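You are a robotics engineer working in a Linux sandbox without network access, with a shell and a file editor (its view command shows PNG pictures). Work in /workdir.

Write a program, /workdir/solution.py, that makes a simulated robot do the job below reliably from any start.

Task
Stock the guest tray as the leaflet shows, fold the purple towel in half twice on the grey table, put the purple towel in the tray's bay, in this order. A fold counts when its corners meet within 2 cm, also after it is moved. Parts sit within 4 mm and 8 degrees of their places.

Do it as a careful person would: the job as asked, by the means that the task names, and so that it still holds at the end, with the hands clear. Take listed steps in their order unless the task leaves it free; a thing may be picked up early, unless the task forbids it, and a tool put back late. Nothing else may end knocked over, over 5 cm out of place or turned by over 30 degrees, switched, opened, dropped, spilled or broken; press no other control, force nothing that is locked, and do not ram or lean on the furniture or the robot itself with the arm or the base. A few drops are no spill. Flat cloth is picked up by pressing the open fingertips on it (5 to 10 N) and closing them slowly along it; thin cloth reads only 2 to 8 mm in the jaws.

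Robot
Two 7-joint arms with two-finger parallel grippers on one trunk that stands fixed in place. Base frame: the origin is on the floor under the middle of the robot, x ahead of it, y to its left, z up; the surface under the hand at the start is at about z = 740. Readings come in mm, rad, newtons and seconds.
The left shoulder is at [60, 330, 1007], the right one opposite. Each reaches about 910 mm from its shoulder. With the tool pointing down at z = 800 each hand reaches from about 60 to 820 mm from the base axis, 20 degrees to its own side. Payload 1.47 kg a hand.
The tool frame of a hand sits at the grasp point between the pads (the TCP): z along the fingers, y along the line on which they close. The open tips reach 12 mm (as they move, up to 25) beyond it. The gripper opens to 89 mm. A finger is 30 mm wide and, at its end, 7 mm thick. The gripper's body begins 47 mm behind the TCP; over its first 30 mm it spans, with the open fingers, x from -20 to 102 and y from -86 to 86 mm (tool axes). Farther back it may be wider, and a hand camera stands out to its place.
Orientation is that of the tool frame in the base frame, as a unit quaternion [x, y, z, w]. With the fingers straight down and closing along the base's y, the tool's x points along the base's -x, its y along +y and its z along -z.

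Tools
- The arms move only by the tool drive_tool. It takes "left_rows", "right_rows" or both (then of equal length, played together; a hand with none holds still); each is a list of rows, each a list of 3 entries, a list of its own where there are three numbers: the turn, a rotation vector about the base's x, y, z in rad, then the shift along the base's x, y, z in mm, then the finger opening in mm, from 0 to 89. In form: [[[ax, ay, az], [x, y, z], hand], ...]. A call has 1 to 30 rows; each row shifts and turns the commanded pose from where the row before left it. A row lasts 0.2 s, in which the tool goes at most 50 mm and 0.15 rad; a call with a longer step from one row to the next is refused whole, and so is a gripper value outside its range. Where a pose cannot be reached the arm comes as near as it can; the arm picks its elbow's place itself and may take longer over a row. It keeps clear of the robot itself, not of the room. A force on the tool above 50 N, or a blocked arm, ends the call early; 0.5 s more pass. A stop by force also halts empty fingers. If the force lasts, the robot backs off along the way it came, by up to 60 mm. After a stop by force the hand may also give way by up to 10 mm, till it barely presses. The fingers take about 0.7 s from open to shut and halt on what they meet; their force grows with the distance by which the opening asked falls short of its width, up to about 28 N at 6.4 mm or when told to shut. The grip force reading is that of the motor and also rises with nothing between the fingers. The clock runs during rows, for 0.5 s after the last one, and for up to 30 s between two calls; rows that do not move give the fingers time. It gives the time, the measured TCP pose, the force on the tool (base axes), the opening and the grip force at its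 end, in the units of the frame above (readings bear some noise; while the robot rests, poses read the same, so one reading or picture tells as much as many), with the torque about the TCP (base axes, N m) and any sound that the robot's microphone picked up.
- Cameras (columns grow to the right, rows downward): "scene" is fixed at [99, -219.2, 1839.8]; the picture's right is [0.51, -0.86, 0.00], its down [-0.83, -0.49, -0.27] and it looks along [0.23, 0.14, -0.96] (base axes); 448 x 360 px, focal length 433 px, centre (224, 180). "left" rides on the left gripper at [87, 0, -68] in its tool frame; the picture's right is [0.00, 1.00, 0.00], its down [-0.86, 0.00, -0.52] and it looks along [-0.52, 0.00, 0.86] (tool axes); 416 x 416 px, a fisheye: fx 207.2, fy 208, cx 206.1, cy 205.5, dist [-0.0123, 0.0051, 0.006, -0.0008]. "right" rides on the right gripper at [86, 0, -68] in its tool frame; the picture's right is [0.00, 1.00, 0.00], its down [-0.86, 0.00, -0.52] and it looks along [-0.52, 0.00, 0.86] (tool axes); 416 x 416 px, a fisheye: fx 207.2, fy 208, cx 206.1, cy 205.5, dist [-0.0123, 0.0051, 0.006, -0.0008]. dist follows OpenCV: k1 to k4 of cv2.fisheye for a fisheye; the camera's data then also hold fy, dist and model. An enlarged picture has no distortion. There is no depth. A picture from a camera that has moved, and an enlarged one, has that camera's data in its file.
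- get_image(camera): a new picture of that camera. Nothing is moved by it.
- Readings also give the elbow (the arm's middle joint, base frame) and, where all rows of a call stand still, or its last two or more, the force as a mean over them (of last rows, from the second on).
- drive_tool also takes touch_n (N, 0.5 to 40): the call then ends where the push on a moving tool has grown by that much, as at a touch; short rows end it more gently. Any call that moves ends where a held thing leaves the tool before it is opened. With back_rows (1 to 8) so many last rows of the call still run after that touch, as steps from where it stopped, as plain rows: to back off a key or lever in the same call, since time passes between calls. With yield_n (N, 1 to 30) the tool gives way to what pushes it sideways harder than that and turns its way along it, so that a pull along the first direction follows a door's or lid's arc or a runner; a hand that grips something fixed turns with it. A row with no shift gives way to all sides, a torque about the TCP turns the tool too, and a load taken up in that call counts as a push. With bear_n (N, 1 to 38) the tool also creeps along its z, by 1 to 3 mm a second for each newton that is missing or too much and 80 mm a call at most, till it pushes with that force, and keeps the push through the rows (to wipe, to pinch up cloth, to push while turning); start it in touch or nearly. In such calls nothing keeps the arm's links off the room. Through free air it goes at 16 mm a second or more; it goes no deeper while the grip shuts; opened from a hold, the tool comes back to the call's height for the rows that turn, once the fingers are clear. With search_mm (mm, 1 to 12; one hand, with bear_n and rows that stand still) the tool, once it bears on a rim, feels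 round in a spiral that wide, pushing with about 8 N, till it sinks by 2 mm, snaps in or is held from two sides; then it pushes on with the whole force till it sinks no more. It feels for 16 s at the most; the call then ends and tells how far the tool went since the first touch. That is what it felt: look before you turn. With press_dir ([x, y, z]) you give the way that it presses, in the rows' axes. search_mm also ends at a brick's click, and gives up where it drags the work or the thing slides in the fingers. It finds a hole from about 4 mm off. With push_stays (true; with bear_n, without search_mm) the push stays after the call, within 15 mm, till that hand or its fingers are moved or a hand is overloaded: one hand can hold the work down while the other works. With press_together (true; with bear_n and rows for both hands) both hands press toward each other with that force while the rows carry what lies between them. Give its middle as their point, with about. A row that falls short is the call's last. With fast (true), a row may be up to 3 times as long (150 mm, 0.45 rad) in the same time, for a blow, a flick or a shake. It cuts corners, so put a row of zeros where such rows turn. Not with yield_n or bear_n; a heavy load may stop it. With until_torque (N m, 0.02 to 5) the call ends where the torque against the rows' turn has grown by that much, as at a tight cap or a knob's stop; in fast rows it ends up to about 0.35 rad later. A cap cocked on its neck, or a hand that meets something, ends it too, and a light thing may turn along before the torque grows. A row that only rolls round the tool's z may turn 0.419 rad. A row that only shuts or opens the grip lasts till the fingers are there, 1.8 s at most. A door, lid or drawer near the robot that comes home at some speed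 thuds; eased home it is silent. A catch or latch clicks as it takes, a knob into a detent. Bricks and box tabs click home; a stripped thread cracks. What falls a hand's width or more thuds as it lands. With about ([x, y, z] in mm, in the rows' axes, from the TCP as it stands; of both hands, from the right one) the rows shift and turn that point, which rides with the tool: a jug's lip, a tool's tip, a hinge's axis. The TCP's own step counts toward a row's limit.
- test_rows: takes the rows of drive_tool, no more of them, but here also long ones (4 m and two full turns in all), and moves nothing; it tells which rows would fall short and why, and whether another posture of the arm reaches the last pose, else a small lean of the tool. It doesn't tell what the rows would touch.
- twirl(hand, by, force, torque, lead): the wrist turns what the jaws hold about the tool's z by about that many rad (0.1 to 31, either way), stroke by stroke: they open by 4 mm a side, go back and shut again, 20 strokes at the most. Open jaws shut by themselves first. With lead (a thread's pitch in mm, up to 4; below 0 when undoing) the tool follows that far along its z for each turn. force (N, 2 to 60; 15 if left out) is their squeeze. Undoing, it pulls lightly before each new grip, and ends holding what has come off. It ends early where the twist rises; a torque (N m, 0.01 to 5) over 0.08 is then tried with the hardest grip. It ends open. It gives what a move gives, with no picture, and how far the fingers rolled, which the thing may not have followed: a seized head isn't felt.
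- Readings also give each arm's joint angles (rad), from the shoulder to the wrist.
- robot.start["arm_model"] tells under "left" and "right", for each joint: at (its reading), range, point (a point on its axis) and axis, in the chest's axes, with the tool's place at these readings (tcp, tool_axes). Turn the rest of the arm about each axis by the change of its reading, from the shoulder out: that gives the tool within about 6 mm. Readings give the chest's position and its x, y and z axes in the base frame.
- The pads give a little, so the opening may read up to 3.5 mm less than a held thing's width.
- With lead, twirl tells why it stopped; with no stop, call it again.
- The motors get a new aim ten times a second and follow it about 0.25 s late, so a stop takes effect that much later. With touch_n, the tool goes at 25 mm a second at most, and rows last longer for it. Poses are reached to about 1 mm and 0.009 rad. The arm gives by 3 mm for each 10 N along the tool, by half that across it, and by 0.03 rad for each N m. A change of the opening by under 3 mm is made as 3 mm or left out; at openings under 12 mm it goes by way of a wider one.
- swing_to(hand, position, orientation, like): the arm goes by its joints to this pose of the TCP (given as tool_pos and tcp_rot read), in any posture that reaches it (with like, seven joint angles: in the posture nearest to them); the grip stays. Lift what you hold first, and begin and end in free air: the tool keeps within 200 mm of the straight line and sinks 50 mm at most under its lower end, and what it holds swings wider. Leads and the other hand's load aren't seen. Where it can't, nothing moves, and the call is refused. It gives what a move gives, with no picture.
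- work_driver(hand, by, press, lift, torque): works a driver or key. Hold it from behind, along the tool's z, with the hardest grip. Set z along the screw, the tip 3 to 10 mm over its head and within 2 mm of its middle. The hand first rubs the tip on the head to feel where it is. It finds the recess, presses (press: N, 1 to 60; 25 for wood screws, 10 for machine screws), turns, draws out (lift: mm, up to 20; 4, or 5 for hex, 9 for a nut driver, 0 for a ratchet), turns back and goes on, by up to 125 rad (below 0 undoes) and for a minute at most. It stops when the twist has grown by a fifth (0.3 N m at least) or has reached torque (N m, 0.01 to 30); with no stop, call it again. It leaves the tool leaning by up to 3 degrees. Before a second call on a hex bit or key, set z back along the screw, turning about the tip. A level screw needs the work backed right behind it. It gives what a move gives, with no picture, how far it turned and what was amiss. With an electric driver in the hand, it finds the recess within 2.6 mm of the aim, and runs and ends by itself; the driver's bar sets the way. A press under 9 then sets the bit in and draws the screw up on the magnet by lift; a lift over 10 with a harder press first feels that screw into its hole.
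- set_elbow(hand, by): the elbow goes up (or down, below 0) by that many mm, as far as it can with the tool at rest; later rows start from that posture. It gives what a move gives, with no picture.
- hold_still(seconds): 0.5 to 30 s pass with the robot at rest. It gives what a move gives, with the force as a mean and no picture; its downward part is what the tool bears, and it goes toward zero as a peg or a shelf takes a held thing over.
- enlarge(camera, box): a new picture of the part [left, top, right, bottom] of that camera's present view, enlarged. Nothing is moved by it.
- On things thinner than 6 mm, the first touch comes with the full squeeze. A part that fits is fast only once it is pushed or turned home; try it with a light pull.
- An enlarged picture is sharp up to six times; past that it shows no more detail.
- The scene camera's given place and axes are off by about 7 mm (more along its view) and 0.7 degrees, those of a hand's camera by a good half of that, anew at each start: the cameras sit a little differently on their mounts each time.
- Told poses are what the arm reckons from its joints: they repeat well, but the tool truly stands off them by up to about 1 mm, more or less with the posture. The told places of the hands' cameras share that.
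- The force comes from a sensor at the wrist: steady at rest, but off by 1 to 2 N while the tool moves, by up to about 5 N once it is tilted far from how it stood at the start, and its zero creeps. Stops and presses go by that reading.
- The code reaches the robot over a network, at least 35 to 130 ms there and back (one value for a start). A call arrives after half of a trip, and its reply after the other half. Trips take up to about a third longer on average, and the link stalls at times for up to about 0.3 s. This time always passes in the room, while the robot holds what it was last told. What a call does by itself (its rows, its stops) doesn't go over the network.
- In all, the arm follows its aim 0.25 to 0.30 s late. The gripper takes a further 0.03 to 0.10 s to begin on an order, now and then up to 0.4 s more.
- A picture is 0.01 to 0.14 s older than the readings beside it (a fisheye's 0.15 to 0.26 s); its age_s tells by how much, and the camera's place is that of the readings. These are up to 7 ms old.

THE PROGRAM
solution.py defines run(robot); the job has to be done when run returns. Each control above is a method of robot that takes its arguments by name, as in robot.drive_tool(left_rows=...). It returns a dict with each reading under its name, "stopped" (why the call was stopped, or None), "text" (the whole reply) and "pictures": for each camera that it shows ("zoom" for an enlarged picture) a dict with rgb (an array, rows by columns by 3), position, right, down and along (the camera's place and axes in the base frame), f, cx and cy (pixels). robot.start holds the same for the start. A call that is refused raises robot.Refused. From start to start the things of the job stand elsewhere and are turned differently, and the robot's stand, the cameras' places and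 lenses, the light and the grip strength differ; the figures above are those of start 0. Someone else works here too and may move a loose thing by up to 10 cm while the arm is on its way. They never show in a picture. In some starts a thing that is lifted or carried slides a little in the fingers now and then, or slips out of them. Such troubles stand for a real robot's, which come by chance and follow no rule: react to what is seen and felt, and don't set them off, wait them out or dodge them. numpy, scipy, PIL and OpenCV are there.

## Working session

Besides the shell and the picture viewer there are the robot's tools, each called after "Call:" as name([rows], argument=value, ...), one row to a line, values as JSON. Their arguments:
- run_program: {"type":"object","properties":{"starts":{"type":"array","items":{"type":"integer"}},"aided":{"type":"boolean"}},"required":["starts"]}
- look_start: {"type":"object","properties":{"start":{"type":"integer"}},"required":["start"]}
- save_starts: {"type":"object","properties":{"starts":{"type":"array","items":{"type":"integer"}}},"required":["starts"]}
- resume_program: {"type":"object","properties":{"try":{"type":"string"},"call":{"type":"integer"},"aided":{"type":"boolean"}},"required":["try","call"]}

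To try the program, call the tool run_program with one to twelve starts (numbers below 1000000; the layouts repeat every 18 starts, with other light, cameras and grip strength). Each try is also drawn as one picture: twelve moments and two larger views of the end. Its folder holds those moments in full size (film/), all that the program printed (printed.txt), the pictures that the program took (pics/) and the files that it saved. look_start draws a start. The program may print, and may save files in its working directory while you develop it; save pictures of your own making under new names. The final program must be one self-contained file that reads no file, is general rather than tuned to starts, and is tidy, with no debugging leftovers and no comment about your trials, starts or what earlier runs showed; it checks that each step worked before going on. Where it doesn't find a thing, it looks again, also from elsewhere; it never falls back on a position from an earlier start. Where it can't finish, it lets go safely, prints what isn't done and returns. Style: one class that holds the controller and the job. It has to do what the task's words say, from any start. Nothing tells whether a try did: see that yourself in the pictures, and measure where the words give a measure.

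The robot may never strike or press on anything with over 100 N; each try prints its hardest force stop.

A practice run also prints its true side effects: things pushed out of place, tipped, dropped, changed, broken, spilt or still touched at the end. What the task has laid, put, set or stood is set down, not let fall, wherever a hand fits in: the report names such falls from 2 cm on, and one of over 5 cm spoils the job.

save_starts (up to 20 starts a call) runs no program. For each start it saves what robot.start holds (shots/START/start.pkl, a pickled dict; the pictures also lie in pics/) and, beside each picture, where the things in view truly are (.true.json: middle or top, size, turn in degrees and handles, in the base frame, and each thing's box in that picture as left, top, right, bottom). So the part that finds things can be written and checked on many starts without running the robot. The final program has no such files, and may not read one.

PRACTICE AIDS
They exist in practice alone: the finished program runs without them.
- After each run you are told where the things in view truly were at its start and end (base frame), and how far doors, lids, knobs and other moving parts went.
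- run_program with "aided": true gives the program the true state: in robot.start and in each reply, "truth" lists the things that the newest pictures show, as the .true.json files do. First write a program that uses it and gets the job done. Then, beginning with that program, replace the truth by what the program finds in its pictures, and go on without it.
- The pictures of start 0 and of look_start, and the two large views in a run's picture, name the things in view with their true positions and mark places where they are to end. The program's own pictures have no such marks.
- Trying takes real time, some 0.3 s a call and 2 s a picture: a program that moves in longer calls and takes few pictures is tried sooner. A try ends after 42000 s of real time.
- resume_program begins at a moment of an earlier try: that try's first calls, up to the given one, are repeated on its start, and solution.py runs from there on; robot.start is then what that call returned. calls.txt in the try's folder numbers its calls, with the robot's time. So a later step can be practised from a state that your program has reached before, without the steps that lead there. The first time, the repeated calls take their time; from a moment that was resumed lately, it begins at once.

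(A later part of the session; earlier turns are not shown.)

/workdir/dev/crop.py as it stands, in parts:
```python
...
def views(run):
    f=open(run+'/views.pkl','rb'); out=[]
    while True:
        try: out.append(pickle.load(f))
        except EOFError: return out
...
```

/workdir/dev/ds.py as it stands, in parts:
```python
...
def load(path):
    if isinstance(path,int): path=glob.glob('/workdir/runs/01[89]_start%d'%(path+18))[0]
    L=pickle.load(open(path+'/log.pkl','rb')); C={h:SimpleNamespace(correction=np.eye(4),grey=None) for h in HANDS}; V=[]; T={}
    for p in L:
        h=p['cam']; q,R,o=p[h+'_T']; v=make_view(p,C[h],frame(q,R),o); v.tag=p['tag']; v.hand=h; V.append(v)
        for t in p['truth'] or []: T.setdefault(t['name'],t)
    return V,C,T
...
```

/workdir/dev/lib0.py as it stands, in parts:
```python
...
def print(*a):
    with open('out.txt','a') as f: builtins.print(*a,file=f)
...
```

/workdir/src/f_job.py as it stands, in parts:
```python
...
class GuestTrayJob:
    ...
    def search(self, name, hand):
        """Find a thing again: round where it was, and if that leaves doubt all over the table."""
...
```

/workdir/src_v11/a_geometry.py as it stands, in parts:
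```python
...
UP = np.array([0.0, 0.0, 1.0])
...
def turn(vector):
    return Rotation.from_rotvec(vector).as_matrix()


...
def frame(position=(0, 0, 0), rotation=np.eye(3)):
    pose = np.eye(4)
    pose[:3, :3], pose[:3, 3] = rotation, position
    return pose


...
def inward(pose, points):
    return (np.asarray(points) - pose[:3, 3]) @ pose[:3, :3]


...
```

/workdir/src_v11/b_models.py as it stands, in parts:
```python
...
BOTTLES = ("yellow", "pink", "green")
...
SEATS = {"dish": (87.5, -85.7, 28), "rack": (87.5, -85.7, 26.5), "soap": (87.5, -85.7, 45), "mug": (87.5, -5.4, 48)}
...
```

```bash
cd /workdir && grep -n "" runs/061_start8/out.txt | sed -n '28,230p' | cut -c1-200
```

```text
28:   cam right [ 2.1  0.8 -1.4] [ 4.9 -3.  -5.4]
29:stock dish [t30 c23 cpu46]
30:   plan dish left [405.  45. 753.] cost 4.1 w56/16 lean/swivel [0.  0.9 0.  1. ]
31: pick  [t65 c25 cpu48]
32:    pic13 dish [385.9 450.7 758. ] yaw 73 r0.66 err [-1.1 -1.3  0. ] tilt 0/0 yaw 0.5
33:     touch False [-0.7  0.6  0.6] [2.  4.  2.1] F [0.1, -0.3, 0.2]
34:    grip 46 -> 55.9 22N [385.2 451.3 779.7] F [0.5, 0.0, 0.3]
35: put False [t74 c31 cpu49]
36:    pic14 dish [404.4  44.2 773.2] yaw 15 r0.69 err [-1.6 -0.8  1.2] tilt 1/1 yaw 0.3
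37:    hold change [-0.3  0.4 -0.1] [-0.2 -0.4 -0.3]
38:     servo False [-0.2  0.4 -0.2] [ 1.8 -5.1 -0.7] F [0.3, -0.1, -0.5]
39:      stop: stopped in row 10 (left hand): the force on the tool changed by as muc
40:     touch True [0.5 0.3 7.5] [ 1.8 -5.1 -0.7] F [0.0, -0.3, 1.8]
41:    grip 64 -> 64.5 0N [405.2  45.6 775.1] F [0.0, -0.4, 0.1]
42:    grip 89 -> 88.8 0N [405.1  45.5 834.7] F [0.2, 0.0, 0.1]
43:    pic15 dish [405.8  45.2 754.9] yaw 15 r0.83 err [-1.2 -0.8  0.9] tilt 0/0 yaw 0.5
44:    misfit [300.5  13.1  82.5] False
45:   plan dish right direct cost 0.2 w56/16 lean/swivel [ 0.  -0.6  0.  -1.4]
46: pick  [t94 c42 cpu53]
47:    pic16 dish [406.9  46.3 754.6] yaw 14 r0.77 err [-0.1  0.3  0.6] tilt 0/0 yaw 0.5
48:     touch False [-0.4  0.2 -0.6] [-2.2 -5.5  0.2] F [0.1, 0.3, 0.2]
49:    grip 46 -> 55.9 22N [406.7  46.5 775.1] F [0.3, -0.2, 0.6]
50: put True [t106 c48 cpu54]
51:    pic17 dish [ 518.3 -232.4  788.1] yaw -68 r0.65 err [0.3 0.6 0.1] tilt 0/0 yaw -0.0
52:    pic18 tray [ 471.  -346.6  740. ] yaw 112 r0.71 err [-1.  -0.6] tilt 0/0 yaw -0.2
53:    hold change [-0.3 -0.  -0.1] [-0.2 -0.1  0.2]
54:     servo False [-0.7  0.1 -0.6] [-0.6  1.4  2.4] F [-0.1, 0.8, -0.7]
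55:     servo False [0.5 0.2 0.4] [-0.6  1.4 -7.5] F [0.0, 0.6, -1.1]
56:      stop: stopped in row 9 (right hand): the force on the tool changed by as muc
57:     touch True [0.1 0.2 2.9] [ 7.1 -1.4 -0.3] F [1.2, 1.1, -1.5]
58:    grip 64 -> 64.5 0N [ 518.  -234.4  790.1] F [-0.1, 0.6, -0.2]
59:    grip 89 -> 88.8 0N [ 517.2 -234.2  850.6] F [0.1, 0.6, -0.2]
60:    pic20 tray [ 471.2 -346.7  740. ] yaw 112 r0.77 err [-0.8 -0.7] tilt 0/0 yaw -0.2
61:    pic20 dish [ 518.4 -233.8  768.6] yaw -68 r0.78 err [ 0.4 -0.8  0.6] tilt 1/0 yaw 0.1
62:    misfit [0.3 0.6 0.6] True
63:stock rack [t120 c60 cpu56]
64:   plan rack left [405.   45.  748.5] cost 4.3 w44/16 lean/swivel [0.  1.5 0.  1. ]
65: pick  [t126 c62 cpu57]
66:    pic21 rack [447.  343.9 753.5] yaw 90 r0.70 err [-1.  -1.1  0.5] tilt 0/0 yaw 0.1
67:     touch False [-0.1  0.3 -0.4] [ 0.  -2.8  1.8] F [-0.3, -0.3, 0.1]
68:    grip 34 -> 44.0 23N [446.9 344.2 774.4] F [-0.3, -0.4, 0.1]
69: put False [t137 c68 cpu58]
70:    pic22 rack [404.6  44.2 770.1] yaw 15 r0.70 err [-1.4  0.2  1.1] tilt 0/0 yaw 0.0
71:    hold change [-0.   0.3 -1.6] [ 0.  -0.4 -0.1]
72:     servo False [ 0.6 -0.1  0.1] [ 5.8 -2.5  0.8] F [-0.1, -0.1, 0.1]
73:      stop: stopped in row 10 (left hand): the force on the tool changed by as muc
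74:     touch True [ 1.1 -0.4  7.7] [ 3.8 -2.8 -1.2] F [0.4, -0.9, 1.9]
75:    grip 52 -> 52.4 0N [405.4  45.2 769.3] F [0.1, -0.3, -0.1]
76:    grip 89 -> 88.8 0N [404.9  45.5 829.1] F [-0.1, -0.3, -0.2]
77:    pic23 rack [406.4  44.4 750.5] yaw 15 r0.77 err [-0.6 -0.6  0.5] tilt 0/0 yaw -0.3
78:    misfit [299.7  16.   82.9] False
79:   plan rack right direct cost 0.2 w70/16 lean/swivel [0.  1.  0.  0.2]
80: pick  [t157 c79 cpu61]
81:    pic24 rack [407.6  44.1 748.5] yaw 15 r0.63 err [ 0.6 -0.9 -1.5] tilt 0/0 yaw -0.4
82:     touch False [-0.2 -0.6  0.7] [-1.6  1.2 -4.1] F [0.2, 0.5, -0.2]
83:    grip 60 -> 69.9 23N [407.4  43.5 765.3] F [0.2, 0.6, -0.1]
84: put True [t168 c85 cpu62]
85:    pic25 rack [ 516.2 -234.8  797.3] yaw -69 r0.39 err [-2.8 -0.8 -1.7] tilt 1/0 yaw 0.5
86:    pic26 tray [ 469.8 -347.3  740. ] yaw 112 r0.71 err [-2.2 -1.3] tilt 0/0 yaw -0.3
87:    hold change [-2.1 -0.3  1.3] [-0.2 -0.3  0.1]
88:     servo False [-0.2  0.4 -0. ] [-0.3 -0.1  5.1] F [0.2, 0.4, 0.2]
89:     touch False [ 0.6 -0.2 -0.6] [ 1.7  0.3 -7.1] F [0.2, 0.4, -0.3]
90:    grip 78 -> 77.5 0N [ 519.5 -234.1  796.9] F [0.1, 0.4, 0.0]
91:    grip 89 -> 88.3 0N [ 519.4 -234.2  857.1] F [0.3, 0.5, -0.4]
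92:    pic28 tray [ 470.7 -347.1  740. ] yaw 112 r0.62 err [-1.3 -1.1] tilt 0/0 yaw 0.2
93:    pic28 rack [ 520.7 -233.7  768. ] yaw -67 r0.68 err [0.7 0.3 1. ] tilt 2/0 yaw -0.4
94:    misfit [3.6 1.6 2. ] False
95:   plan rack right direct cost 10.1 w44/10 lean/swivel [0.2 1.8 0.2 1.8]
96: pick  [t180 c97 cpu64]
97:    pic29 rack [ 520.4 -232.4  769. ] yaw -67 r0.73 err [0.4 1.6 2. ] tilt 0/0 yaw -0.3
98:      stop: stopped in row 10 (right hand): the force on the tool changed by as mu
99:     touch True [-0.1  1.1  7.1] [-3.4 -2.1  2.5] F [0.5, 0.0, 0.6]
100:  !! TROUBLE RuntimeError('the fingers met something at the rack')
101: let_go right [t191 c101 cpu65]
102: search rack right [t192 c102 cpu65]
103:    pic32 rack [ 520.9 -233.3  767.8] yaw -67 r0.57 err [0.9 0.7 0.8] tilt 1/0 yaw -0.3
104:   plan rack right direct cost 9.7 w44/10 lean/swivel [0.4 1.7 0.4 1.7]
105: pick  [t202 c109 cpu69]
106:    pic33 rack [ 520.4 -231.4  769. ] yaw -67 r0.72 err [0.4 2.6 2. ] tilt 0/0 yaw -0.4
107:      stop: stopped in row 11 (right hand): the force on the tool changed by as mu
108:     touch True [-1.4  3.4  9. ] [4.7 2.5 0.4] F [0.8, 0.0, 1.1]
109:  !! TROUBLE RuntimeError('the fingers met something at the rack')
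110: let_go right [t217 c113 cpu69]
111: search rack right [t218 c114 cpu69]
112:    pic36 rack [ 521.1 -233.6  767.2] yaw -67 r0.57 err [0.1 0.4 0.2] tilt 1/0 yaw -0.2
113:   plan rack right direct cost 12.7 w30/4 lean/swivel [0.  0.2 0.  0.2]
114: pick  [t228 c121 cpu73]
115:    pic37 rack [ 521.9 -233.4  769. ] yaw -67 r0.63 err [0.9 0.6 2. ] tilt 0/0 yaw -0.3
116:     touch False [ 0.  -0.2 -0. ] [-6.3  0.8 -1.5] F [0.1, 0.2, -0.1]
117:    grip 20 -> 30.0 20N [ 521.9 -233.5  794.8] F [0.0, 0.2, 0.5]
118:      stop: stopped in row 2 (right hand): the held thing left the tool; the comma
119:  !! TROUBLE RuntimeError('stopped in row 2 (right hand): the held thing left the tool; the commanded pose is now the measured one')
120: let_go right [t243 c127 cpu74]
121: search rack right [t244 c128 cpu74]
122:    pic40 rack [ 521.9 -235.2  767.8] yaw -68 r0.48 err [ 0.9 -0.2  0.8] tilt 1/0 yaw -0.5
123:   plan rack right direct cost 10.4 w44/10 lean/swivel [0.4 1.8 0.4 1.8]
124: pick  [t255 c135 cpu77]
125:    pic41 rack [ 521.  -233.2  769. ] yaw -67 r0.68 err [0.  1.8 2. ] tilt 0/0 yaw -0.4
126:      stop: stopped in row 11 (right hand): the force on the tool changed by as mu
127:     touch True [-0.9  3.   8.9] [-1.2  3.6 -4.1] F [0.0, -0.3, 0.9]
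128:  !! TROUBLE RuntimeError('the fingers met something at the rack')
129: let_go right [t269 c139 cpu78]
130: search rack right [t271 c140 cpu78]
131:    pic44 rack [ 522.1 -235.2  768.4] yaw -67 r0.52 err [ 1.1 -0.2  1.4] tilt 1/0 yaw -0.3
132:   plan rack right direct cost 9.7 w44/10 lean/swivel [0.4 1.7 0.4 1.7]
133: pick  [t280 c147 cpu81]
134:    pic45 rack [ 521.2 -227.9  774.3] yaw -68 r0.70 err [0.2 7.1 7.3] tilt 2/0 yaw -0.6
135:   plan rack right direct cost 8.4 w70/16 lean/swivel [0.2 0.2 0.2 0.2]
136: pick  [t291 c150 cpu83]
137:    pic46 rack [ 510.3 -229.6  767. ] yaw -67 r0.49 err [-10.7   5.4  -0. ] tilt 1/0 yaw -0.2
138:   plan rack right direct cost 5.6 w70/16 lean/swivel [0.  0.2 0.  0.2]
139: pick  [t297 c153 cpu86]
140:    pic47 rack [ 509.5 -230.1  766.9] yaw -67 r0.41 err [-11.5   4.9  -0.1] tilt 2/0 yaw -0.3
141:      stop: stopped in row 11 (right hand): the force on the tool changed by as mu
142:     touch True [-0.4  0.1  4. ] [-3.3 -5.5 -6.5] F [0.2, 1.0, 1.5]
143:  !! TROUBLE RuntimeError('the fingers met something at the rack')
144: let_go right [t306 c157 cpu86]
145: search rack right [t308 c158 cpu86]
146:    pic50 rack [ 522.2 -235.1  769. ] yaw 112 r0.49 err [ 1.2 -0.1  2. ] tilt 0/0 yaw -0.5
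147:   plan rack right direct cost 9.4 w44/10 lean/swivel [0.4 1.7 0.4 1.7]
148: pick  [t318 c165 cpu91]
149:    pic51 rack [ 521.3 -233.5  769. ] yaw 113 r0.70 err [0.3 1.5 2. ] tilt 0/0 yaw -0.4
150:      stop: stopped in row 11 (right hand): the force on the tool changed by as mu
151:     touch True [-1.1  3.9  8.8] [1.1 4.9 1.2] F [-0.1, -0.2, 1.3]
152:  !! TROUBLE RuntimeError('the fingers met something at the rack')
153:  !! TROUBLE RuntimeError('the rack is not in its place: the fingers met something at the rack')
154:let_go left [t333 c169 cpu91]
155:let_go right [t334 c170 cpu91]
156:END t340 calls 172 pics 52 cpu 91 left bulges 475 519
```

```bash
cd /workdir && cat > dev/mf.py <<'E'
import sys,re,glob,pickle,numpy as np
exec(''.join(open(f).read() for f in sorted(glob.glob('/workdir/src/[a-b]_*.py'))))
NAMES={'dish':'white soap dish','rack':'bamboo soap rack','soap':'orange guest soap','mug':'blue tooth mug','green':'green guest bottle','pink':'pink guest bottle','yellow':'yellow guest bottle','tray':'bamboo guest tray'}
for run in sys.argv[1:]:
  for d in sorted(glob.glob('/workdir/runs/%s_start*'%run),key=lambda d:int(d.split('start')[1])):
    f=open(d+'/views.pkl','rb'); T=None
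    try:
        while 1: T=pickle.load(f)['truth'] or T
    except EOFError: pass
    L=open(d+'/out.txt').read().split('\n'); seen={}
    for i,l in enumerate(L):
        if l.strip().startswith('misfit'):
            v=[float(x) for x in re.findall(r'[\d.]+',l)]
            if v[0]<15: seen.setdefault(L[i-1].split()[1],[]).append('%.1f'%v[0])
    out='%s %3s'%(run,d.split('start')[1])
    if T and NAMES['tray'] in T:
        t=T[NAMES['tray']]; P=frame([*t['centre'][:2],740],turn(UP*np.radians(t['yaw'])))
    for n in('dish','rack','soap','mug'):
        out+=' | %s %-8s'%(n,','.join(seen.get(n,[])))
        if T and NAMES[n] in T: e=inward(P,T[NAMES[n]]['centre'])-SEATS[n]; out+=' true %4.1f %4.1f %4.1f %2.0fdeg'%(*e,(T[NAMES[n]]['yaw']-t['yaw']+90)%180-90 if n!='mug' else 0)
    print(out+' | '+' '.join(','.join(seen.get(n,[])) for n in BOTTLES))
E
python3 dev/mf.py 056 061; for n in 2 3 4 7 9 17; do echo == $n; grep -B4 -A7 "stop:.*left the tool" runs/061_start$n/out.txt | cut -c1-170; done
```

```text
056   1 | dish 0.9      true  1.0 -1.0  0.0  0deg | rack 0.5      true  0.4  0.3  0.5  0deg | soap 1.3      true  1.6  0.9  0.0  0deg | mug 1.3      true  0.9  0.3  0.0  0deg | 0.3 1.3 1.9
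056   4 | dish 3.5      true -1.2 -1.5 -0.0  0deg | rack 1.3,1.0  true -1.3 -0.5  0.5  0deg | soap 0.2      true -0.3 -0.4 -0.0  0deg | mug 0.4      true  0.1  0.5 -0.0  0deg | 0.1 2.7 0.4
056   5 | dish 0.5      true -1.1 -0.8 -0.0 -1deg | rack 0.3      true -1.0  0.2  0.5  0deg | soap 1.2      true -0.9  1.2 -0.0 -1deg | mug 0.4      true -1.7 -0.6 -0.0  0deg | 1.7 1.1 1.7
056   6 | dish 1.6      true  0.3 -0.3 -0.0  0deg | rack          true -415.0  1.9 -16.5 -50deg | soap          true -748.9 41.2 -23.0 85deg | mug          true -666.8 62.1  2.0  0deg |   
056   7 | dish 0.9      true  0.5  0.8  0.0  1deg | rack 1.0      true  0.3  2.8  0.5  0deg | soap 2.2      true  1.7 -1.1  0.0  1deg | mug          true 551.9 99.0  2.0  0deg | 2.4 0.7 
056   8 | dish 0.7      true  0.0  0.7  0.0  0deg | rack 0.7      true -0.9  1.1  0.5  1deg | soap          true 603.9 -15.7 -25.0 67deg | mug          true 475.2 -192.8  2.0  0deg |   
056   9 | dish 0.9      true -1.3  1.1 -0.0  0deg | rack 0.5      true -0.6 -0.1  0.5  1deg | soap 1.0      true -1.0 -2.0 -0.0  0deg | mug          true -200.3 -612.1  2.0  0deg | 1.3  
056  10 | dish 0.6      true -0.2 -0.6  0.0  0deg | rack 0.9      true -0.4  0.3  0.5 -1deg | soap 1.1      true -1.1 -0.9  0.0  0deg | mug 0.7      true  0.2 -1.1  0.0  0deg | 0.2 1.2 0.7
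056  12 | dish 2.9      true  0.7 -0.7 -0.0  1deg | rack 1.0,4.2,1.5 true -0.1  2.4  0.5  1deg | soap 0.3      true  0.8  1.3 -0.0  0deg | mug 1.1      true  1.4  1.2 -0.0  0deg | 1.5 2.1 2.1
056  13 | dish 0.7      true  0.1  1.1  0.0  1deg | rack 0.5      true  1.3  3.0  0.5  1deg | soap 0.6      true  0.3  3.1  0.0  1deg | mug 0.8      true -0.5  1.3  0.0  0deg | 1.3 0.8 1.8
056  15 | dish 1.6      true  1.0 -1.3  0.0 -1deg | rack 0.9      true -0.7  1.3  0.5 -1deg | soap 0.4      true -0.2 -0.6  0.0  0deg | mug 2.2      true  0.6  1.1  0.0  0deg | 2.6 1.9 1.4
056  16 | dish 0.8      true -0.3 -0.2  0.0  0deg | rack 3.4,0.8  true -0.8  1.1  0.5  0deg | soap 0.4      true -0.4  2.0  0.0  0deg | mug 1.1      true  1.1  0.0  0.0  0deg | 0.1 0.5 1.3
061   0 | dish 1.4      true  1.3  0.2  0.0  0deg | rack 1.5      true  0.3  0.1  0.5  0deg | soap 1.2      true -0.4 -2.0  0.0  0deg | mug 0.7      true  1.2 -0.3  0.0  0deg | 1.0 1.2 2.0
061   2 | dish 0.8      true -1.5  0.7  0.0 -1deg | rack 0.8      true -1.5 -0.3  0.5  0deg | soap 0.6      true -0.5 -1.3  0.0 -1deg | mug 0.4      true -0.5  0.4  0.0  0deg | 2.4 2.8 1.0
061   3 | dish 0.5      true -0.2  0.3  0.0  0deg | rack 1.7      true  0.3 -0.5  0.5  1deg | soap 1.2      true -0.3  2.6  0.0  0deg | mug 1.0      true -0.5  1.0  0.0  0deg | 1.5 1.3 2.0
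061   4 | dish 0.5      true -0.3  0.6 -0.0  0deg | rack 2.9      true -1.6  3.5  0.5 -1deg | soap 1.0      true -0.4  1.6 -0.0  0deg | mug 0.7      true -1.0  1.4 -0.0  0deg | 0.8 2.2 1.6
061   6 | dish 1.4      true  0.3 -0.3 -0.0  0deg | rack 1.0      true -1.7 -0.1  0.5 -1deg | soap 0.4      true -0.7 -0.2 -0.0 -1deg | mug 0.7      true -0.6  0.8 -0.0  0deg | 1.7 0.7 1.4
061   7 | dish 0.2      true  0.5  0.8  0.0  0deg | rack 2.9      true  1.7 -1.1  0.5  0deg | soap 1.1      true  2.0 -3.1  0.0  1deg | mug 0.5      true  0.9 -0.9  0.0  0deg | 3.1 1.4 1.2
061   8 | dish 0.3      true  0.0  0.7  0.0  0deg | rack 3.6      true -2.9 -1.3  0.5  1deg | soap          true 602.9 -15.3 -25.0 67deg | mug          true 475.2 -192.8  2.0  0deg |   
061   9 | dish 1.6      true  0.4 -0.3 -0.0 -1deg | rack 0.4      true -0.3  0.9  0.5  0deg | soap 2.5      true -0.0 -2.2 -0.0 -1deg | mug 0.2      true -0.3  0.7 -0.0  0deg | 1.3 2.4 2.4
061  11 | dish 0.7      true  0.6  0.6 -0.0  0deg | rack 0.3      true  0.6  0.6  0.5  0deg | soap 1.0      true  0.7  2.6 -0.0  1deg | mug 1.4      true  0.3 -0.7 -0.0  0deg | 0.8 0.5 2.1
061  14 | dish 1.2      true -1.2  0.0  0.0  0deg | rack          true -430.3 -23.5 -16.5 -76deg | soap          true -675.1 -141.2 -23.0 -44deg | mug          true -607.1 -159.2  2.0  0deg |   
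061  15 | dish 3.1      true  1.2 -1.4  0.0  0deg | rack 2.1,0.9  true  0.7  0.5  0.5  0deg | soap 0.9      true  0.7  0.5  0.0  0deg | mug 3.9,0.6  true  0.3  0.5  0.0  0deg | 1.1 1.5 2.4
061  17 | dish 0.5      true  1.0 -0.0 -0.0  0deg | rack 1.4      true  1.2  2.0  0.5  1deg | soap 1.1      true  1.2  2.0 -0.0  0deg | mug 1.0      true  1.4  0.1 -0.0  0deg | 1.4 2.8 2.1
== 2
 fold_left  [t416 c213 cpu100]
  pinch 60 2 [t420 c214 cpu101]
    stretch 4
    hold [(13.6, 5.7, 770)]
      stop: stopped in row 5 (right hand): the held thing left the tool; the comma
  !! TROUBLE RuntimeError('stopped in row 5 (right hand): the held thing left the tool; the commanded pose is now the measured one')
 let_go left [t434 c219 cpu101]
 let_go right [t435 c220 cpu101]
 look_at_towel  [t436 c221 cpu101]
    pic70 towel [334.7 -69.4 740. ] yaw -3 r0.97 size [142.6 250.5] c0 err [2.4 6.7] HALF left [ 2.  6. 11.] right [-6.  9. 13.] top 16
 fold_left  [t444 c225 cpu101]
  pinch 60 2 [t449 c226 cpu102]
== 3
 pick  [t124 c61 cpu60]
    pic21 rack [403.5 375.5 753.5] yaw 96 r0.66 err [ 0.5 -0.5  0.5] tilt 0/0 yaw 0.4
     touch False [0.4 0.5 0.1] [-0.2  2.8 -3.6] F [0.0, 0.7, -0.1]
    grip 34 -> 44.0 26N [403.7 375.7 774.7] F [0.0, 0.6, -0.3]
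      stop: stopped in row 3 (left hand): the held thing left the tool; the comman
  !! TROUBLE RuntimeError('stopped in row 3 (left hand): the held thing left the tool; the commanded pose is now the measured one')
 let_go left [t134 c67 cpu60]
 search rack left [t135 c68 cpu60]
    pic24 rack [407.5 378.1 754.2] yaw 100 r0.57 err [1.5 0.1 1.2] tilt 2/0 yaw -0.2
   plan rack left [405.   45.  748.5] cost 4.4 w44/16 lean/swivel [0.  1.6 0.  1. ]
 pick  [t145 c75 cpu64]
    pic25 rack [407.4 378.2 753.5] yaw 100 r0.68 err [1.4 0.2 0.5] tilt 0/0 yaw -0.1
== 4
    pic54 green [271.8 223.8 790. ] yaw 10 r0.64 err [ 0.8 -1.2  0. ] tilt 0/0 yaw 0.0
     touch False [ 0.2 -0.9 -1.3] [-1.8 -0.8 -1.4] F [0.3, -0.2, 0.1]
    grip 18 -> 27.6 18N [272.1 222.9 816.9] F [0.3, 0.0, 0.4]
 put True [t402 c211 cpu92]
      stop: stopped in row 6 (right hand): the held thing left the tool; the comma
  !! TROUBLE RuntimeError('stopped in row 6 (right hand): the held thing left the tool; the commanded pose is now the measured one')
 let_go right [t404 c213 cpu92]
 search green right [t405 c214 cpu92]
    pic57 green [304.6 226.8 763. ] yaw -21 r0.62 err [ 1.6 -0.2  0. ] tilt 90/90 yaw 0.0
   plan green left [405.  45. 758.] cost 12.8 w28/16 lean/swivel [ 0.  -1.6  0.   1.2]
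 pick  [t425 c222 cpu95]
    pic58 green [303.8 227.  763. ] yaw -21 r0.71 err [0.8 0.  0. ] tilt 90/90 yaw 0.0
== 7
 fold_left  [t514 c259 cpu104]
  pinch 60 2 [t518 c260 cpu105]
    stretch 20
    hold [(13.3, 4.7, 770)]
      stop: stopped in row 6 (right hand): the held thing left the tool; the comma
  !! TROUBLE RuntimeError('stopped in row 6 (right hand): the held thing left the tool; the commanded pose is now the measured one')
 let_go left [t532 c265 cpu105]
 let_go right [t533 c266 cpu105]
 look_at_towel  [t534 c267 cpu105]
    pic78 towel [321.8  -6.5 740. ] yaw -4 r0.95 size [144.7 253. ] c0 err [4.8 9. ] HALF left [6. 9. 9.] right [-7. 14. 12.] top 16
 fold_left  [t542 c271 cpu105]
  pinch 60 2 [t547 c272 cpu106]
== 9
 fold_left  [t496 c255 cpu99]
  pinch 60 2 [t500 c256 cpu99]
    stretch 0
    hold [(14.0, 5.9, 770)]
      stop: stopped in row 6 (right hand): the held thing left the tool; the comma
  !! TROUBLE RuntimeError('stopped in row 6 (right hand): the held thing left the tool; the commanded pose is now the measured one')
 let_go left [t513 c261 cpu100]
 let_go right [t514 c262 cpu100]
 look_at_towel  [t515 c263 cpu100]
    pic77 towel [375.  -23.8 740. ] yaw -2 r0.95 size [143.5 252.3] c0 err [4.7 5.3] HALF left [ 5.  6. 11.] right [-3.  7. 10.] top 16
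 fold_left  [t524 c267 cpu100]
  pinch 60 2 [t528 c268 cpu100]
== 17
    pic32 soap [403.5 -16.  759.2] yaw 105 r0.79 err [0.5 0.  1.2] tilt 0/0 yaw 0.1
     touch False [0.5 0.4 0.3] [0.7 0.6 2.9] F [0.1, 0.3, 0.1]
    grip 52 -> 61.9 20N [404.  -15.5 777.2] F [0.0, 0.2, -0.2]
 put True [t233 c122 cpu66]
      stop: stopped in row 5 (right hand): the held thing left the tool; the comma
  !! TROUBLE RuntimeError('stopped in row 5 (right hand): the held thing left the tool; the commanded pose is now the measured one')
 let_go right [t235 c124 cpu67]
 search soap right [t236 c125 cpu67]
    pic35 soap [384.3 -34.5 757. ] yaw 110 r0.81 err [ 0.3  0.5 -1. ] tilt 0/0 yaw 0.1
   plan soap right direct cost 0.1 w62/16 lean/swivel [ 0.  -0.4  0.  -1.1]
 pick  [t247 c132 cpu71]
    pic36 soap [385.4 -34.9 758.9] yaw 110 r0.79 err [1.4 0.1 0.9] tilt 0/0 yaw 0.1
```

```bash
cd /workdir && cat dev/crop.py; cat > dev/t35.py <<'E'
import re,glob,numpy as np
np.set_printoptions(precision=1,suppress=True,linewidth=200)
for name in('soap','rack'):
  for d in sorted(glob.glob('/workdir/runs/061_start*')+glob.glob('/workdir/runs/056_start*')):
    L=open(d+'/out.txt').read().split('\n')
    for i,l in enumerate(L):
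        if l.startswith('   plan %s right direct'%name):
            S=L[i:i+22]; j=[k for k,x in enumerate(S) if 'misfit' in x]
            if not j or any('plan' in x for x in S[1:j[0]]): continue
            S=S[:j[0]+1]; E=[re.search(r'r(0.\d+) err (\[.*?\])',x).groups() for x in S if re.search(r'pic\d+ (%s|tray)'%name,x)]
            print(name,d[14:].replace('_start','/'),re.search(r'w\d+',l).group(),' '.join('%s%s'%(a,re.sub(' +',' ',b)) for a,b in E),'chg',[re.search(r'\[.*?\]',x).group() for x in S if 'hold change' in x],S[-1][11:25],[x[17:] for x in L if 'inspect '+name in x][:1])
E
python3 dev/t35.py
```

```text
exec(open('/workdir/dev/ds.py').read())
def views(run):
    f=open(run+'/views.pkl','rb'); out=[]
    while True:
        try: out.append(pickle.load(f))
        except EOFError: return out
def mv(d):
    cam=SimpleNamespace(correction=d['correction'],grey=d['grey']); v=make_view(d['picture'],cam,d['tool'],d['width']); v.d=d; return v
def crop(d,point,half=70,size=312):
    v=mv(d); u=project(v,np.array(point,float)); im=np.ascontiguousarray(d['picture']['rgb'][...,::-1])
    return cv2.resize(cv2.getRectSubPix(im,(2*half,2*half),tuple(map(float,u))),(size,size),interpolation=cv2.INTER_CUBIC)
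soap 056/1 w62 0.70[-0.3 -0. 0. ] 0.50[ 0.2 1.5 -1.1] 0.71[0.7 1.4] 0.64[0.3 1.2] 0.73[0.5 0.4 1. ] chg ['[-1.1 -0.3  0.2]'] [1.3 1.  0.9]  ['r0.76 [2.5 0.3 1.4]']
soap 056/10 w40 0.71[ 2.2 -1.8 0. ] 0.72[ 1.2 -0.8 0.6] 0.77[ 0.8 -1. ] 0.79[ 1. -1.] 0.78[ 0.6 -1.5 1.2] chg ['[2.3 0.1 5.9]'] [1.1 1.2 0.5]  ['r0.63 [0.3 0.3 1.1]']
soap 056/12 w62 0.63[-0.3 0.6 0. ] 0.67[0.4 0.3 1. ] 0.81[0.2 0.4] 0.81[0.3 0.7] 0.75[-0.2 0.5 0.9] chg ['[ 1.2 -0.1  0.4]'] [0.3 0.9 1.2]  ['r0.66 [0.4 0.6 1.4]']
soap 056/13 w62 0.79[-0.8 0.7 0.7] 0.62[0.9 0.9 1. ] 0.68[-0.6 0. ] 0.68[-1. -0.2] 0.61[0.6 0.8 1.7] chg ['[ 0.4  0.1 -0.3]'] [0.6 1.7 0.9]  ['r0.66 [1.3 0.5 1.8]']
soap 056/15 w62 0.80[0.1 0.3 1.3] 0.70[ 0.9 -0.4 1.5] 0.81[ 0.2 -0.5] 0.84[ 0.3 -0.5] 0.77[ 1.2 -0.9 1.1] chg ['[0.4 0.3 0.1]'] [0.4 1.1 0.2]  ['r0.77 [0.5 0.5 1.2]']
soap 056/16 w62 0.77[ 0.4 -0. 1.3] 0.62[0.8 0.3 1.1] 0.67[-0.8 -0.2] 0.67[-1.2 -0.2] 0.72[-0.2 0.9 1.2] chg ['[ 0.9  0.3 -0.4]'] [0.4 1.2 0.8]  ['r0.65 [1.6 0.1 1.7]']
soap 056/4 w62 0.79[ 1.7 -0.7 1.3] 0.73[ 0.5 -1.2 1. ] 0.80[ 0.7 -1.1] 0.84[ 0.7 -0.8] 0.79[ 0.5 -0.3 1.3] chg ['[0.7 0.1 1.3]'] [0.2 1.3 0.6]  ['r0.69 [0.6 0.7 1.5]']
soap 056/5 w62 0.77[0. 0.6 1.8] 0.70[0.5 0.2 0.4] 0.60[ 0.5 -1.7] 0.58[ 0.2 -1.4] 0.74[-0. -0.4 0.3] chg ['[-0.9 -0.   1.3]'] [1.2 0.3 1.9]  ['r0.66 [1.2 0.1 1. ]']
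soap 056/7 w62 0.73[-0.5 0.1 1.4] 0.70[-0.6 -0.1 0.5] 0.65[-0.5 0.5] 0.52[2.2 0.2] 0.72[-0.7 -0.1] 0.68[-0.7 0.1 1.3] chg ['[ 0.3  0.6 -0.3]'] [2.2 1.3 1.7]  []
soap 056/9 w62 0.77[-0.5 0.6 1.6] 0.51[-0.3 0.3 0.7] 0.54[0.4 2.4] 0.51[-0.3 2.5] 0.75[-0. 0.1 0.3] chg ['[-0.4  0.2 -0.2]'] [1.  0.4 0.4]  []
soap 061/0 w62 0.75[-0.4 0.4 1.5] 0.71[0.8 0. 1.3] 0.69[-0. 0.2] 0.60[ 1.8 -0.9] 0.57[ 2.2 -0.2] 0.77[-0.1 -0.4 1. ] chg ['[0.6 0.4 0.3]'] [1.2 1.  2.6]  ['r0.64 [2.4 0.1 1.1]']
soap 061/11 w62 0.79[0.1 0.8 0.7] 0.65[1.1 0.6 0.6] 0.80[-0.9 0.3] 0.72[-0.7 0.4] 0.70[1.3 0.8 1. ] chg ['[ 0.7 -0.1  0.6]'] [1.  1.  0.5]  ['r0.64 [2.4 0.2 1.7]']
soap 061/15 w62 0.79[ 0. -0.3 0.8] 0.72[ 1.4 -0.1 1.4] 0.80[0.6 0.2] 0.84[ 0.4 -0.2] 0.78[ 1. -0.2 1.4] chg ['[0.9 0.1 0.3]'] [0.9 1.4 0.3]  ['r0.73 [1.  0.7 1. ]']
soap 061/17 w62 0.79[1.4 0.1 0.9] 0.49[ 0.1 -1.4 0.5] 0.73[1. 1.] 0.63[1. 1.5] 0.67[ 0.6 -0.4 1.2] chg ['[ 0.1 -0.3  0.6]'] [1.1 1.2 1.9]  ['r0.71 [2.6 0.  3.2]']
soap 061/2 w62 0.73[-0.3 0.5 1.3] 0.66[-0. 1.1 0.5] 0.71[-0.3 0.4] 0.45[-0.5 2.5] 0.51[-0.2 2.2] 0.76[-0.1 0.9 1.1] chg ['[0.1 0.2 0. ]'] [0.6 1.1 0.3]  ['r0.37 [1.5 1.  1.3]']
soap 061/3 w62 0.79[ 0.8 -0.9 0.6] 0.65[ 1.6 -1. 1.3] 0.81[-0.9 0.3] 0.72[-1.1 0.1] 0.71[ 0.1 -1.1 1.2] chg ['[ 1.7  0.1 -0.2]'] [1.2 1.2 1.3]  ['r0.66 [2.7 1.  2. ]']
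soap 061/4 w40 0.72[ 0.9 -1.9 -1. ] 0.52[-0.7 -1.2 1.2] 0.65[ 1. -0.4] 0.70[0.9 0.1] 0.76[ 0.4 -0.3 1. ] chg ['[ 0.7  0.2 -1. ]'] [1.  1.  1.1]  ['r0.71 [1.7 1.1 1.7]']
soap 061/6 w62 0.72[ 0.2 -0.8 0. ] 0.71[-0.1 -0.2 1. ] 0.86[ 0.4 -0.1] 0.85[ 0. -0.1] 0.74[-0. -0.7 0.9] chg ['[ 1.2  0.2 -1.3]'] [0.4 0.9 0.9]  ['r0.71 [1.3 0.  1.3]']
soap 061/7 w62 0.72[ 0.1 -0.2 1.1] 0.67[-0.1 0.3 1.1] 0.66[-0.5 0.6] 0.51[2.3 0.6] 0.66[-0.4 0.4] 0.54[-4. 0.9 2.2] chg ['[ 0.6  0.  -1. ]'] [1.1 2.3 2.5]  ['r0.62 [3.9 0.1 1.1]']
soap 061/9 w62 0.77[-0.5 0.5 1.6] 0.52[0.5 0.8 1.4] 0.56[-0.5 1.9] 0.77[-0.3 -0.4] 0.64[-0.2 -0.7] 0.75[ 0.3 -0.3 0.7] chg ['[0.4 0.  0.1]'] [2.5 0.7 1.4]  ['r0.71 [2.6 0.4 1.3]']
rack 056/1 w44 0.78[0.3 1.5 0.3] 0.61[0.6 1.2 0.6] 0.81[0.6 1.1] 0.80[0.7 1.2] 0.76[-0. 0.7 -0.3] chg ['[ 0.3 -0.4  0.1]'] [0.5 0.2 0.5]  []
rack 056/10 w44 0.67[ 1.8 -0.3 0.5] 0.56[ 1.2 -1. 0.6] 0.81[ 0.9 -0.6] 0.80[ 1. -0.8] 0.76[ 1.4 -1.9 -0.1] chg ['[ 0.4  0.3 -0.4]'] [0.9 0.4 0.9]  []
rack 056/12 w44 0.62[-0.6 0.4 0.5] 0.53[-0.2 0.3 0.4] 0.67[0. 0.9] 0.74[-0. 0.7] 0.65[ 0.4 -0.5 2.3] chg ['[-1.2  0.4 -0. ]'] [ 1.   7.8 13. []
rack 056/12 w70 0.54[2.1 0.3 1.9] 0.45[-0.8 0.1 0.4] 0.73[0.2 0.6] 0.74[0.3 0.4] 0.72[0. 0.5 0.6] chg ['[-3.1 -0.5  3. ]'] [4.2 1.1 0.4]  []
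rack 056/12 w30 0.61[-0.7 0.7 0.6] 0.49[-0.8 -0.3 0.2] 0.82[0.2 0.5] 0.80[-0.2 0.3] 0.66[-1. -0.4 0.5] chg ['[ 0.2 -0.2  0.5]'] [1.5 1.  0.5]  []
rack 056/13 w70 0.61[0.5 1.1 0.8] 0.35[-0.9 0.4 -0.6] 0.62[-0.2 0.3] 0.69[-0.6 -0.3] 0.71[ 0.1 -0. 0.8] chg ['[-1.6  0.   2.4]'] [0.5 1.3 0.8]  []
rack 056/15 w44 0.74[ 0.7 -0.1 -0. ] 0.61[-0. -0.1 0.3] 0.72[ 2.1 -0.6] 0.79[ 1.2 -0.4] 0.76[ 0.3 -0.3 -0.4] chg ['[ 0.1  0.1 -0. ]'] [0.9 0.1 1. ]  []
rack 056/16 w70 0.59[-0.3 0.6 0.5] 0.43[-2.3 -0.7 -2.4] 0.56[-1.6 -0.5] 0.68[-1.6 -0.4] 0.73[ 0.6 -0. 1. ] chg ['[-2.3  0.1  1.7]'] [3.4 1.5 0.3]  []
rack 056/16 w30 0.64[1.3 1.1 2. ] 0.50[-0.4 -0.1 0.8] 0.61[-1.6 -0.8] 0.67[-1.4 -0.3] 0.74[0.1 0.3 1. ] chg ['[-1.3  0.   1. ]'] [0.8 1.5 0.7]  []
rack 056/4 w44 0.76[ 1.1 -0.7 0. ] 0.56[-0.5 -1.4 1.4] 0.60[ 1.7 -0.5] 0.66[ 1.5 -0.1] 0.75[ 0.1 -1.2 2. ] chg ['[ 1.   0.7 -0.9]'] [ 1.3  7.5 14. []
rack 056/4 w70 0.69[ 0.7 -0.7 0.7] 0.55[-0.6 -0.8 -0.5] 0.77[ 0.5 -1.3] 0.81[ 0.6 -1.1] 0.74[ 0.7 -0.8 0.7] chg ['[-3.8  0.1  3.6]'] [1.  1.2 0.3]  []
rack 056/5 w44 0.65[0.7 0.4 0.5] 0.61[0.7 0. 0.4] 0.79[ 0.5 -1.1] 0.81[ 0.7 -1.1] 0.77[ 0.4 -0.1 -0.3] chg ['[ 0.1  0.1 -0. ]'] [0.3 0.2 0.5]  []
rack 056/7 w70 0.73[-1.1 -0.2 0.5] 0.40[-0.5 0.3 -1.7] 0.61[-1.1 0. ] 0.69[-1. 0.1] 0.72[-0.3 0.5 1. ] chg ['[-0.9  0.3  1.1]'] [1.  1.5 1.4]  []
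rack 056/8 w44 0.64[ 0.5 -1. -1.5] 0.61[-0. 0.5 0.4] 0.75[-0.7 -0.6] 0.80[-0.2 -0.7] 0.73[ 0.1 0.1 -0. ] chg ['[ 0.7  0.2 -1.8]'] [0.7 0.5 1.5]  []
rack 056/9 w44 0.72[-0.2 -0.1 0.1] 0.65[ 0.3 -0.3 0.1] 0.83[ 0.7 -0.9] 0.84[ 0.9 -0.3] 0.75[-0.1 -0.3 -0.9] chg ['[0.4 0.5 0.4]'] [0.5 0.4 1.2]  []
rack 061/0 w44 0.71[ 0.2 -0.6 0.2] 0.58[0.3 1. 0.3] 0.81[-0.2 0.4] 0.79[-0.2 0.6] 0.78[ 0.1 -0.5 -0.5] chg ['[ 0.4  0.4 -0.4]'] [1.5 0.  0.6]  []
rack 061/11 w44 0.69[-1.8 0.9 0.5] 0.64[-0.1 0.8 0.3] 0.86[-0. 0.7] 0.83[0.1 0.9] 0.78[0.1 0.6 0.5] chg ['[-0.3  0.1 -0.8]'] [0.3 1.  0.4]  []
rack 061/15 w44 0.73[0.5 0.5 0.8] 0.63[0.7 0.4 0. ] 0.64[ 1.7 -0.3] 0.76[ 1.8 -0.2] 0.76[1.4 0.7 1.6] chg ['[-0.  -0.3  0.7]'] [ 2.1  7.1 14. []
rack 061/15 w70 0.61[ 2.4 -0.2 0.9] 0.59[ 0. -0.1 -0.1] 0.75[0.6 0. ] 0.76[ 0.5 -0. ] 0.72[ 0.8 -0.3 0.6] chg ['[-3.7  0.5  4.4]'] [0.9 1.  0.5]  []
rack 061/17 w70 0.66[ 0.1 -0.4 -1.5] 0.43[ 0.6 -1.1 0.7] 0.66[0.8 0.6] 0.62[1. 0.8] 0.74[ 1. -1. 1.1] chg ['[ 1.9 -0.2 -1.7]'] [1.4 1.6 2.2]  []
rack 061/2 w44 0.65[-0.1 1.1 0.5] 0.61[0.4 0.2 0.6] 0.77[-0.1 -0.8] 0.81[-0.1 -0.8] 0.71[-1. 0.5 -0.9] chg ['[-0.7 -0.   0.6]'] [0.8 0.4 1.5]  []
rack 061/3 w70 0.65[ 0.4 -1.6 -1.5] 0.46[-0.5 -0.2 -1.1] 0.79[-0.8 0.2] 0.73[-1.1 0.5] 0.78[-0.2 -0.4 0.6] chg ['[ 0.   0.1 -0. ]'] [1.7 1.1 1.2]  []
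rack 061/4 w70 0.63[ 1.1 -2. -1.5] 0.52[-2.2 -1. -2.1] 0.84[ 1.4 -0.6] 0.84[ 1. -0.] 0.70[-0.2 -0.4 0.9] chg ['[-1.3  0.6  0.7]'] [2.9 1.4 0.8]  []
rack 061/6 w44 0.76[ 0.7 -0.3 0.5] 0.60[-1.1 0.6 0.1] 0.77[0.7 0.6] 0.78[0.3 0.3] 0.79[-0.6 0.4 -0.9] chg ['[0.5 0.7 0.1]'] [1.  0.4 1.1]  []
rack 061/7 w70 0.74[ 0. -0.5 0.5] 0.39[-3.2 0.8 -2.8] 0.64[-1.4 0.5] 0.65[-1.5 0.4] 0.71[0.1 0.2 0.7] chg ['[-3.7 -0.   3.1]'] [2.9 1.2 0.4]  []
rack 061/8 w70 0.63[ 0.6 -0.9 -1.5] 0.39[-2.8 -0.8 -1.7] 0.71[-2.2 -1.3] 0.62[-1.3 -1.1] 0.68[0.7 0.3 1. ] chg ['[-2.1 -0.3  1.3]'] [3.6 1.6 2. ]  []
rack 061/9 w44 0.74[-0.2 0.4 -0. ] 0.63[ 0.5 -0. 0.3] 0.83[ 0.4 -1.1] 0.83[ 0.3 -1.1] 0.73[-0.1 0.3 -0.3] chg ['[-0.3  0.4 -0.6]'] [0.4 0.2 0.7]  []
```

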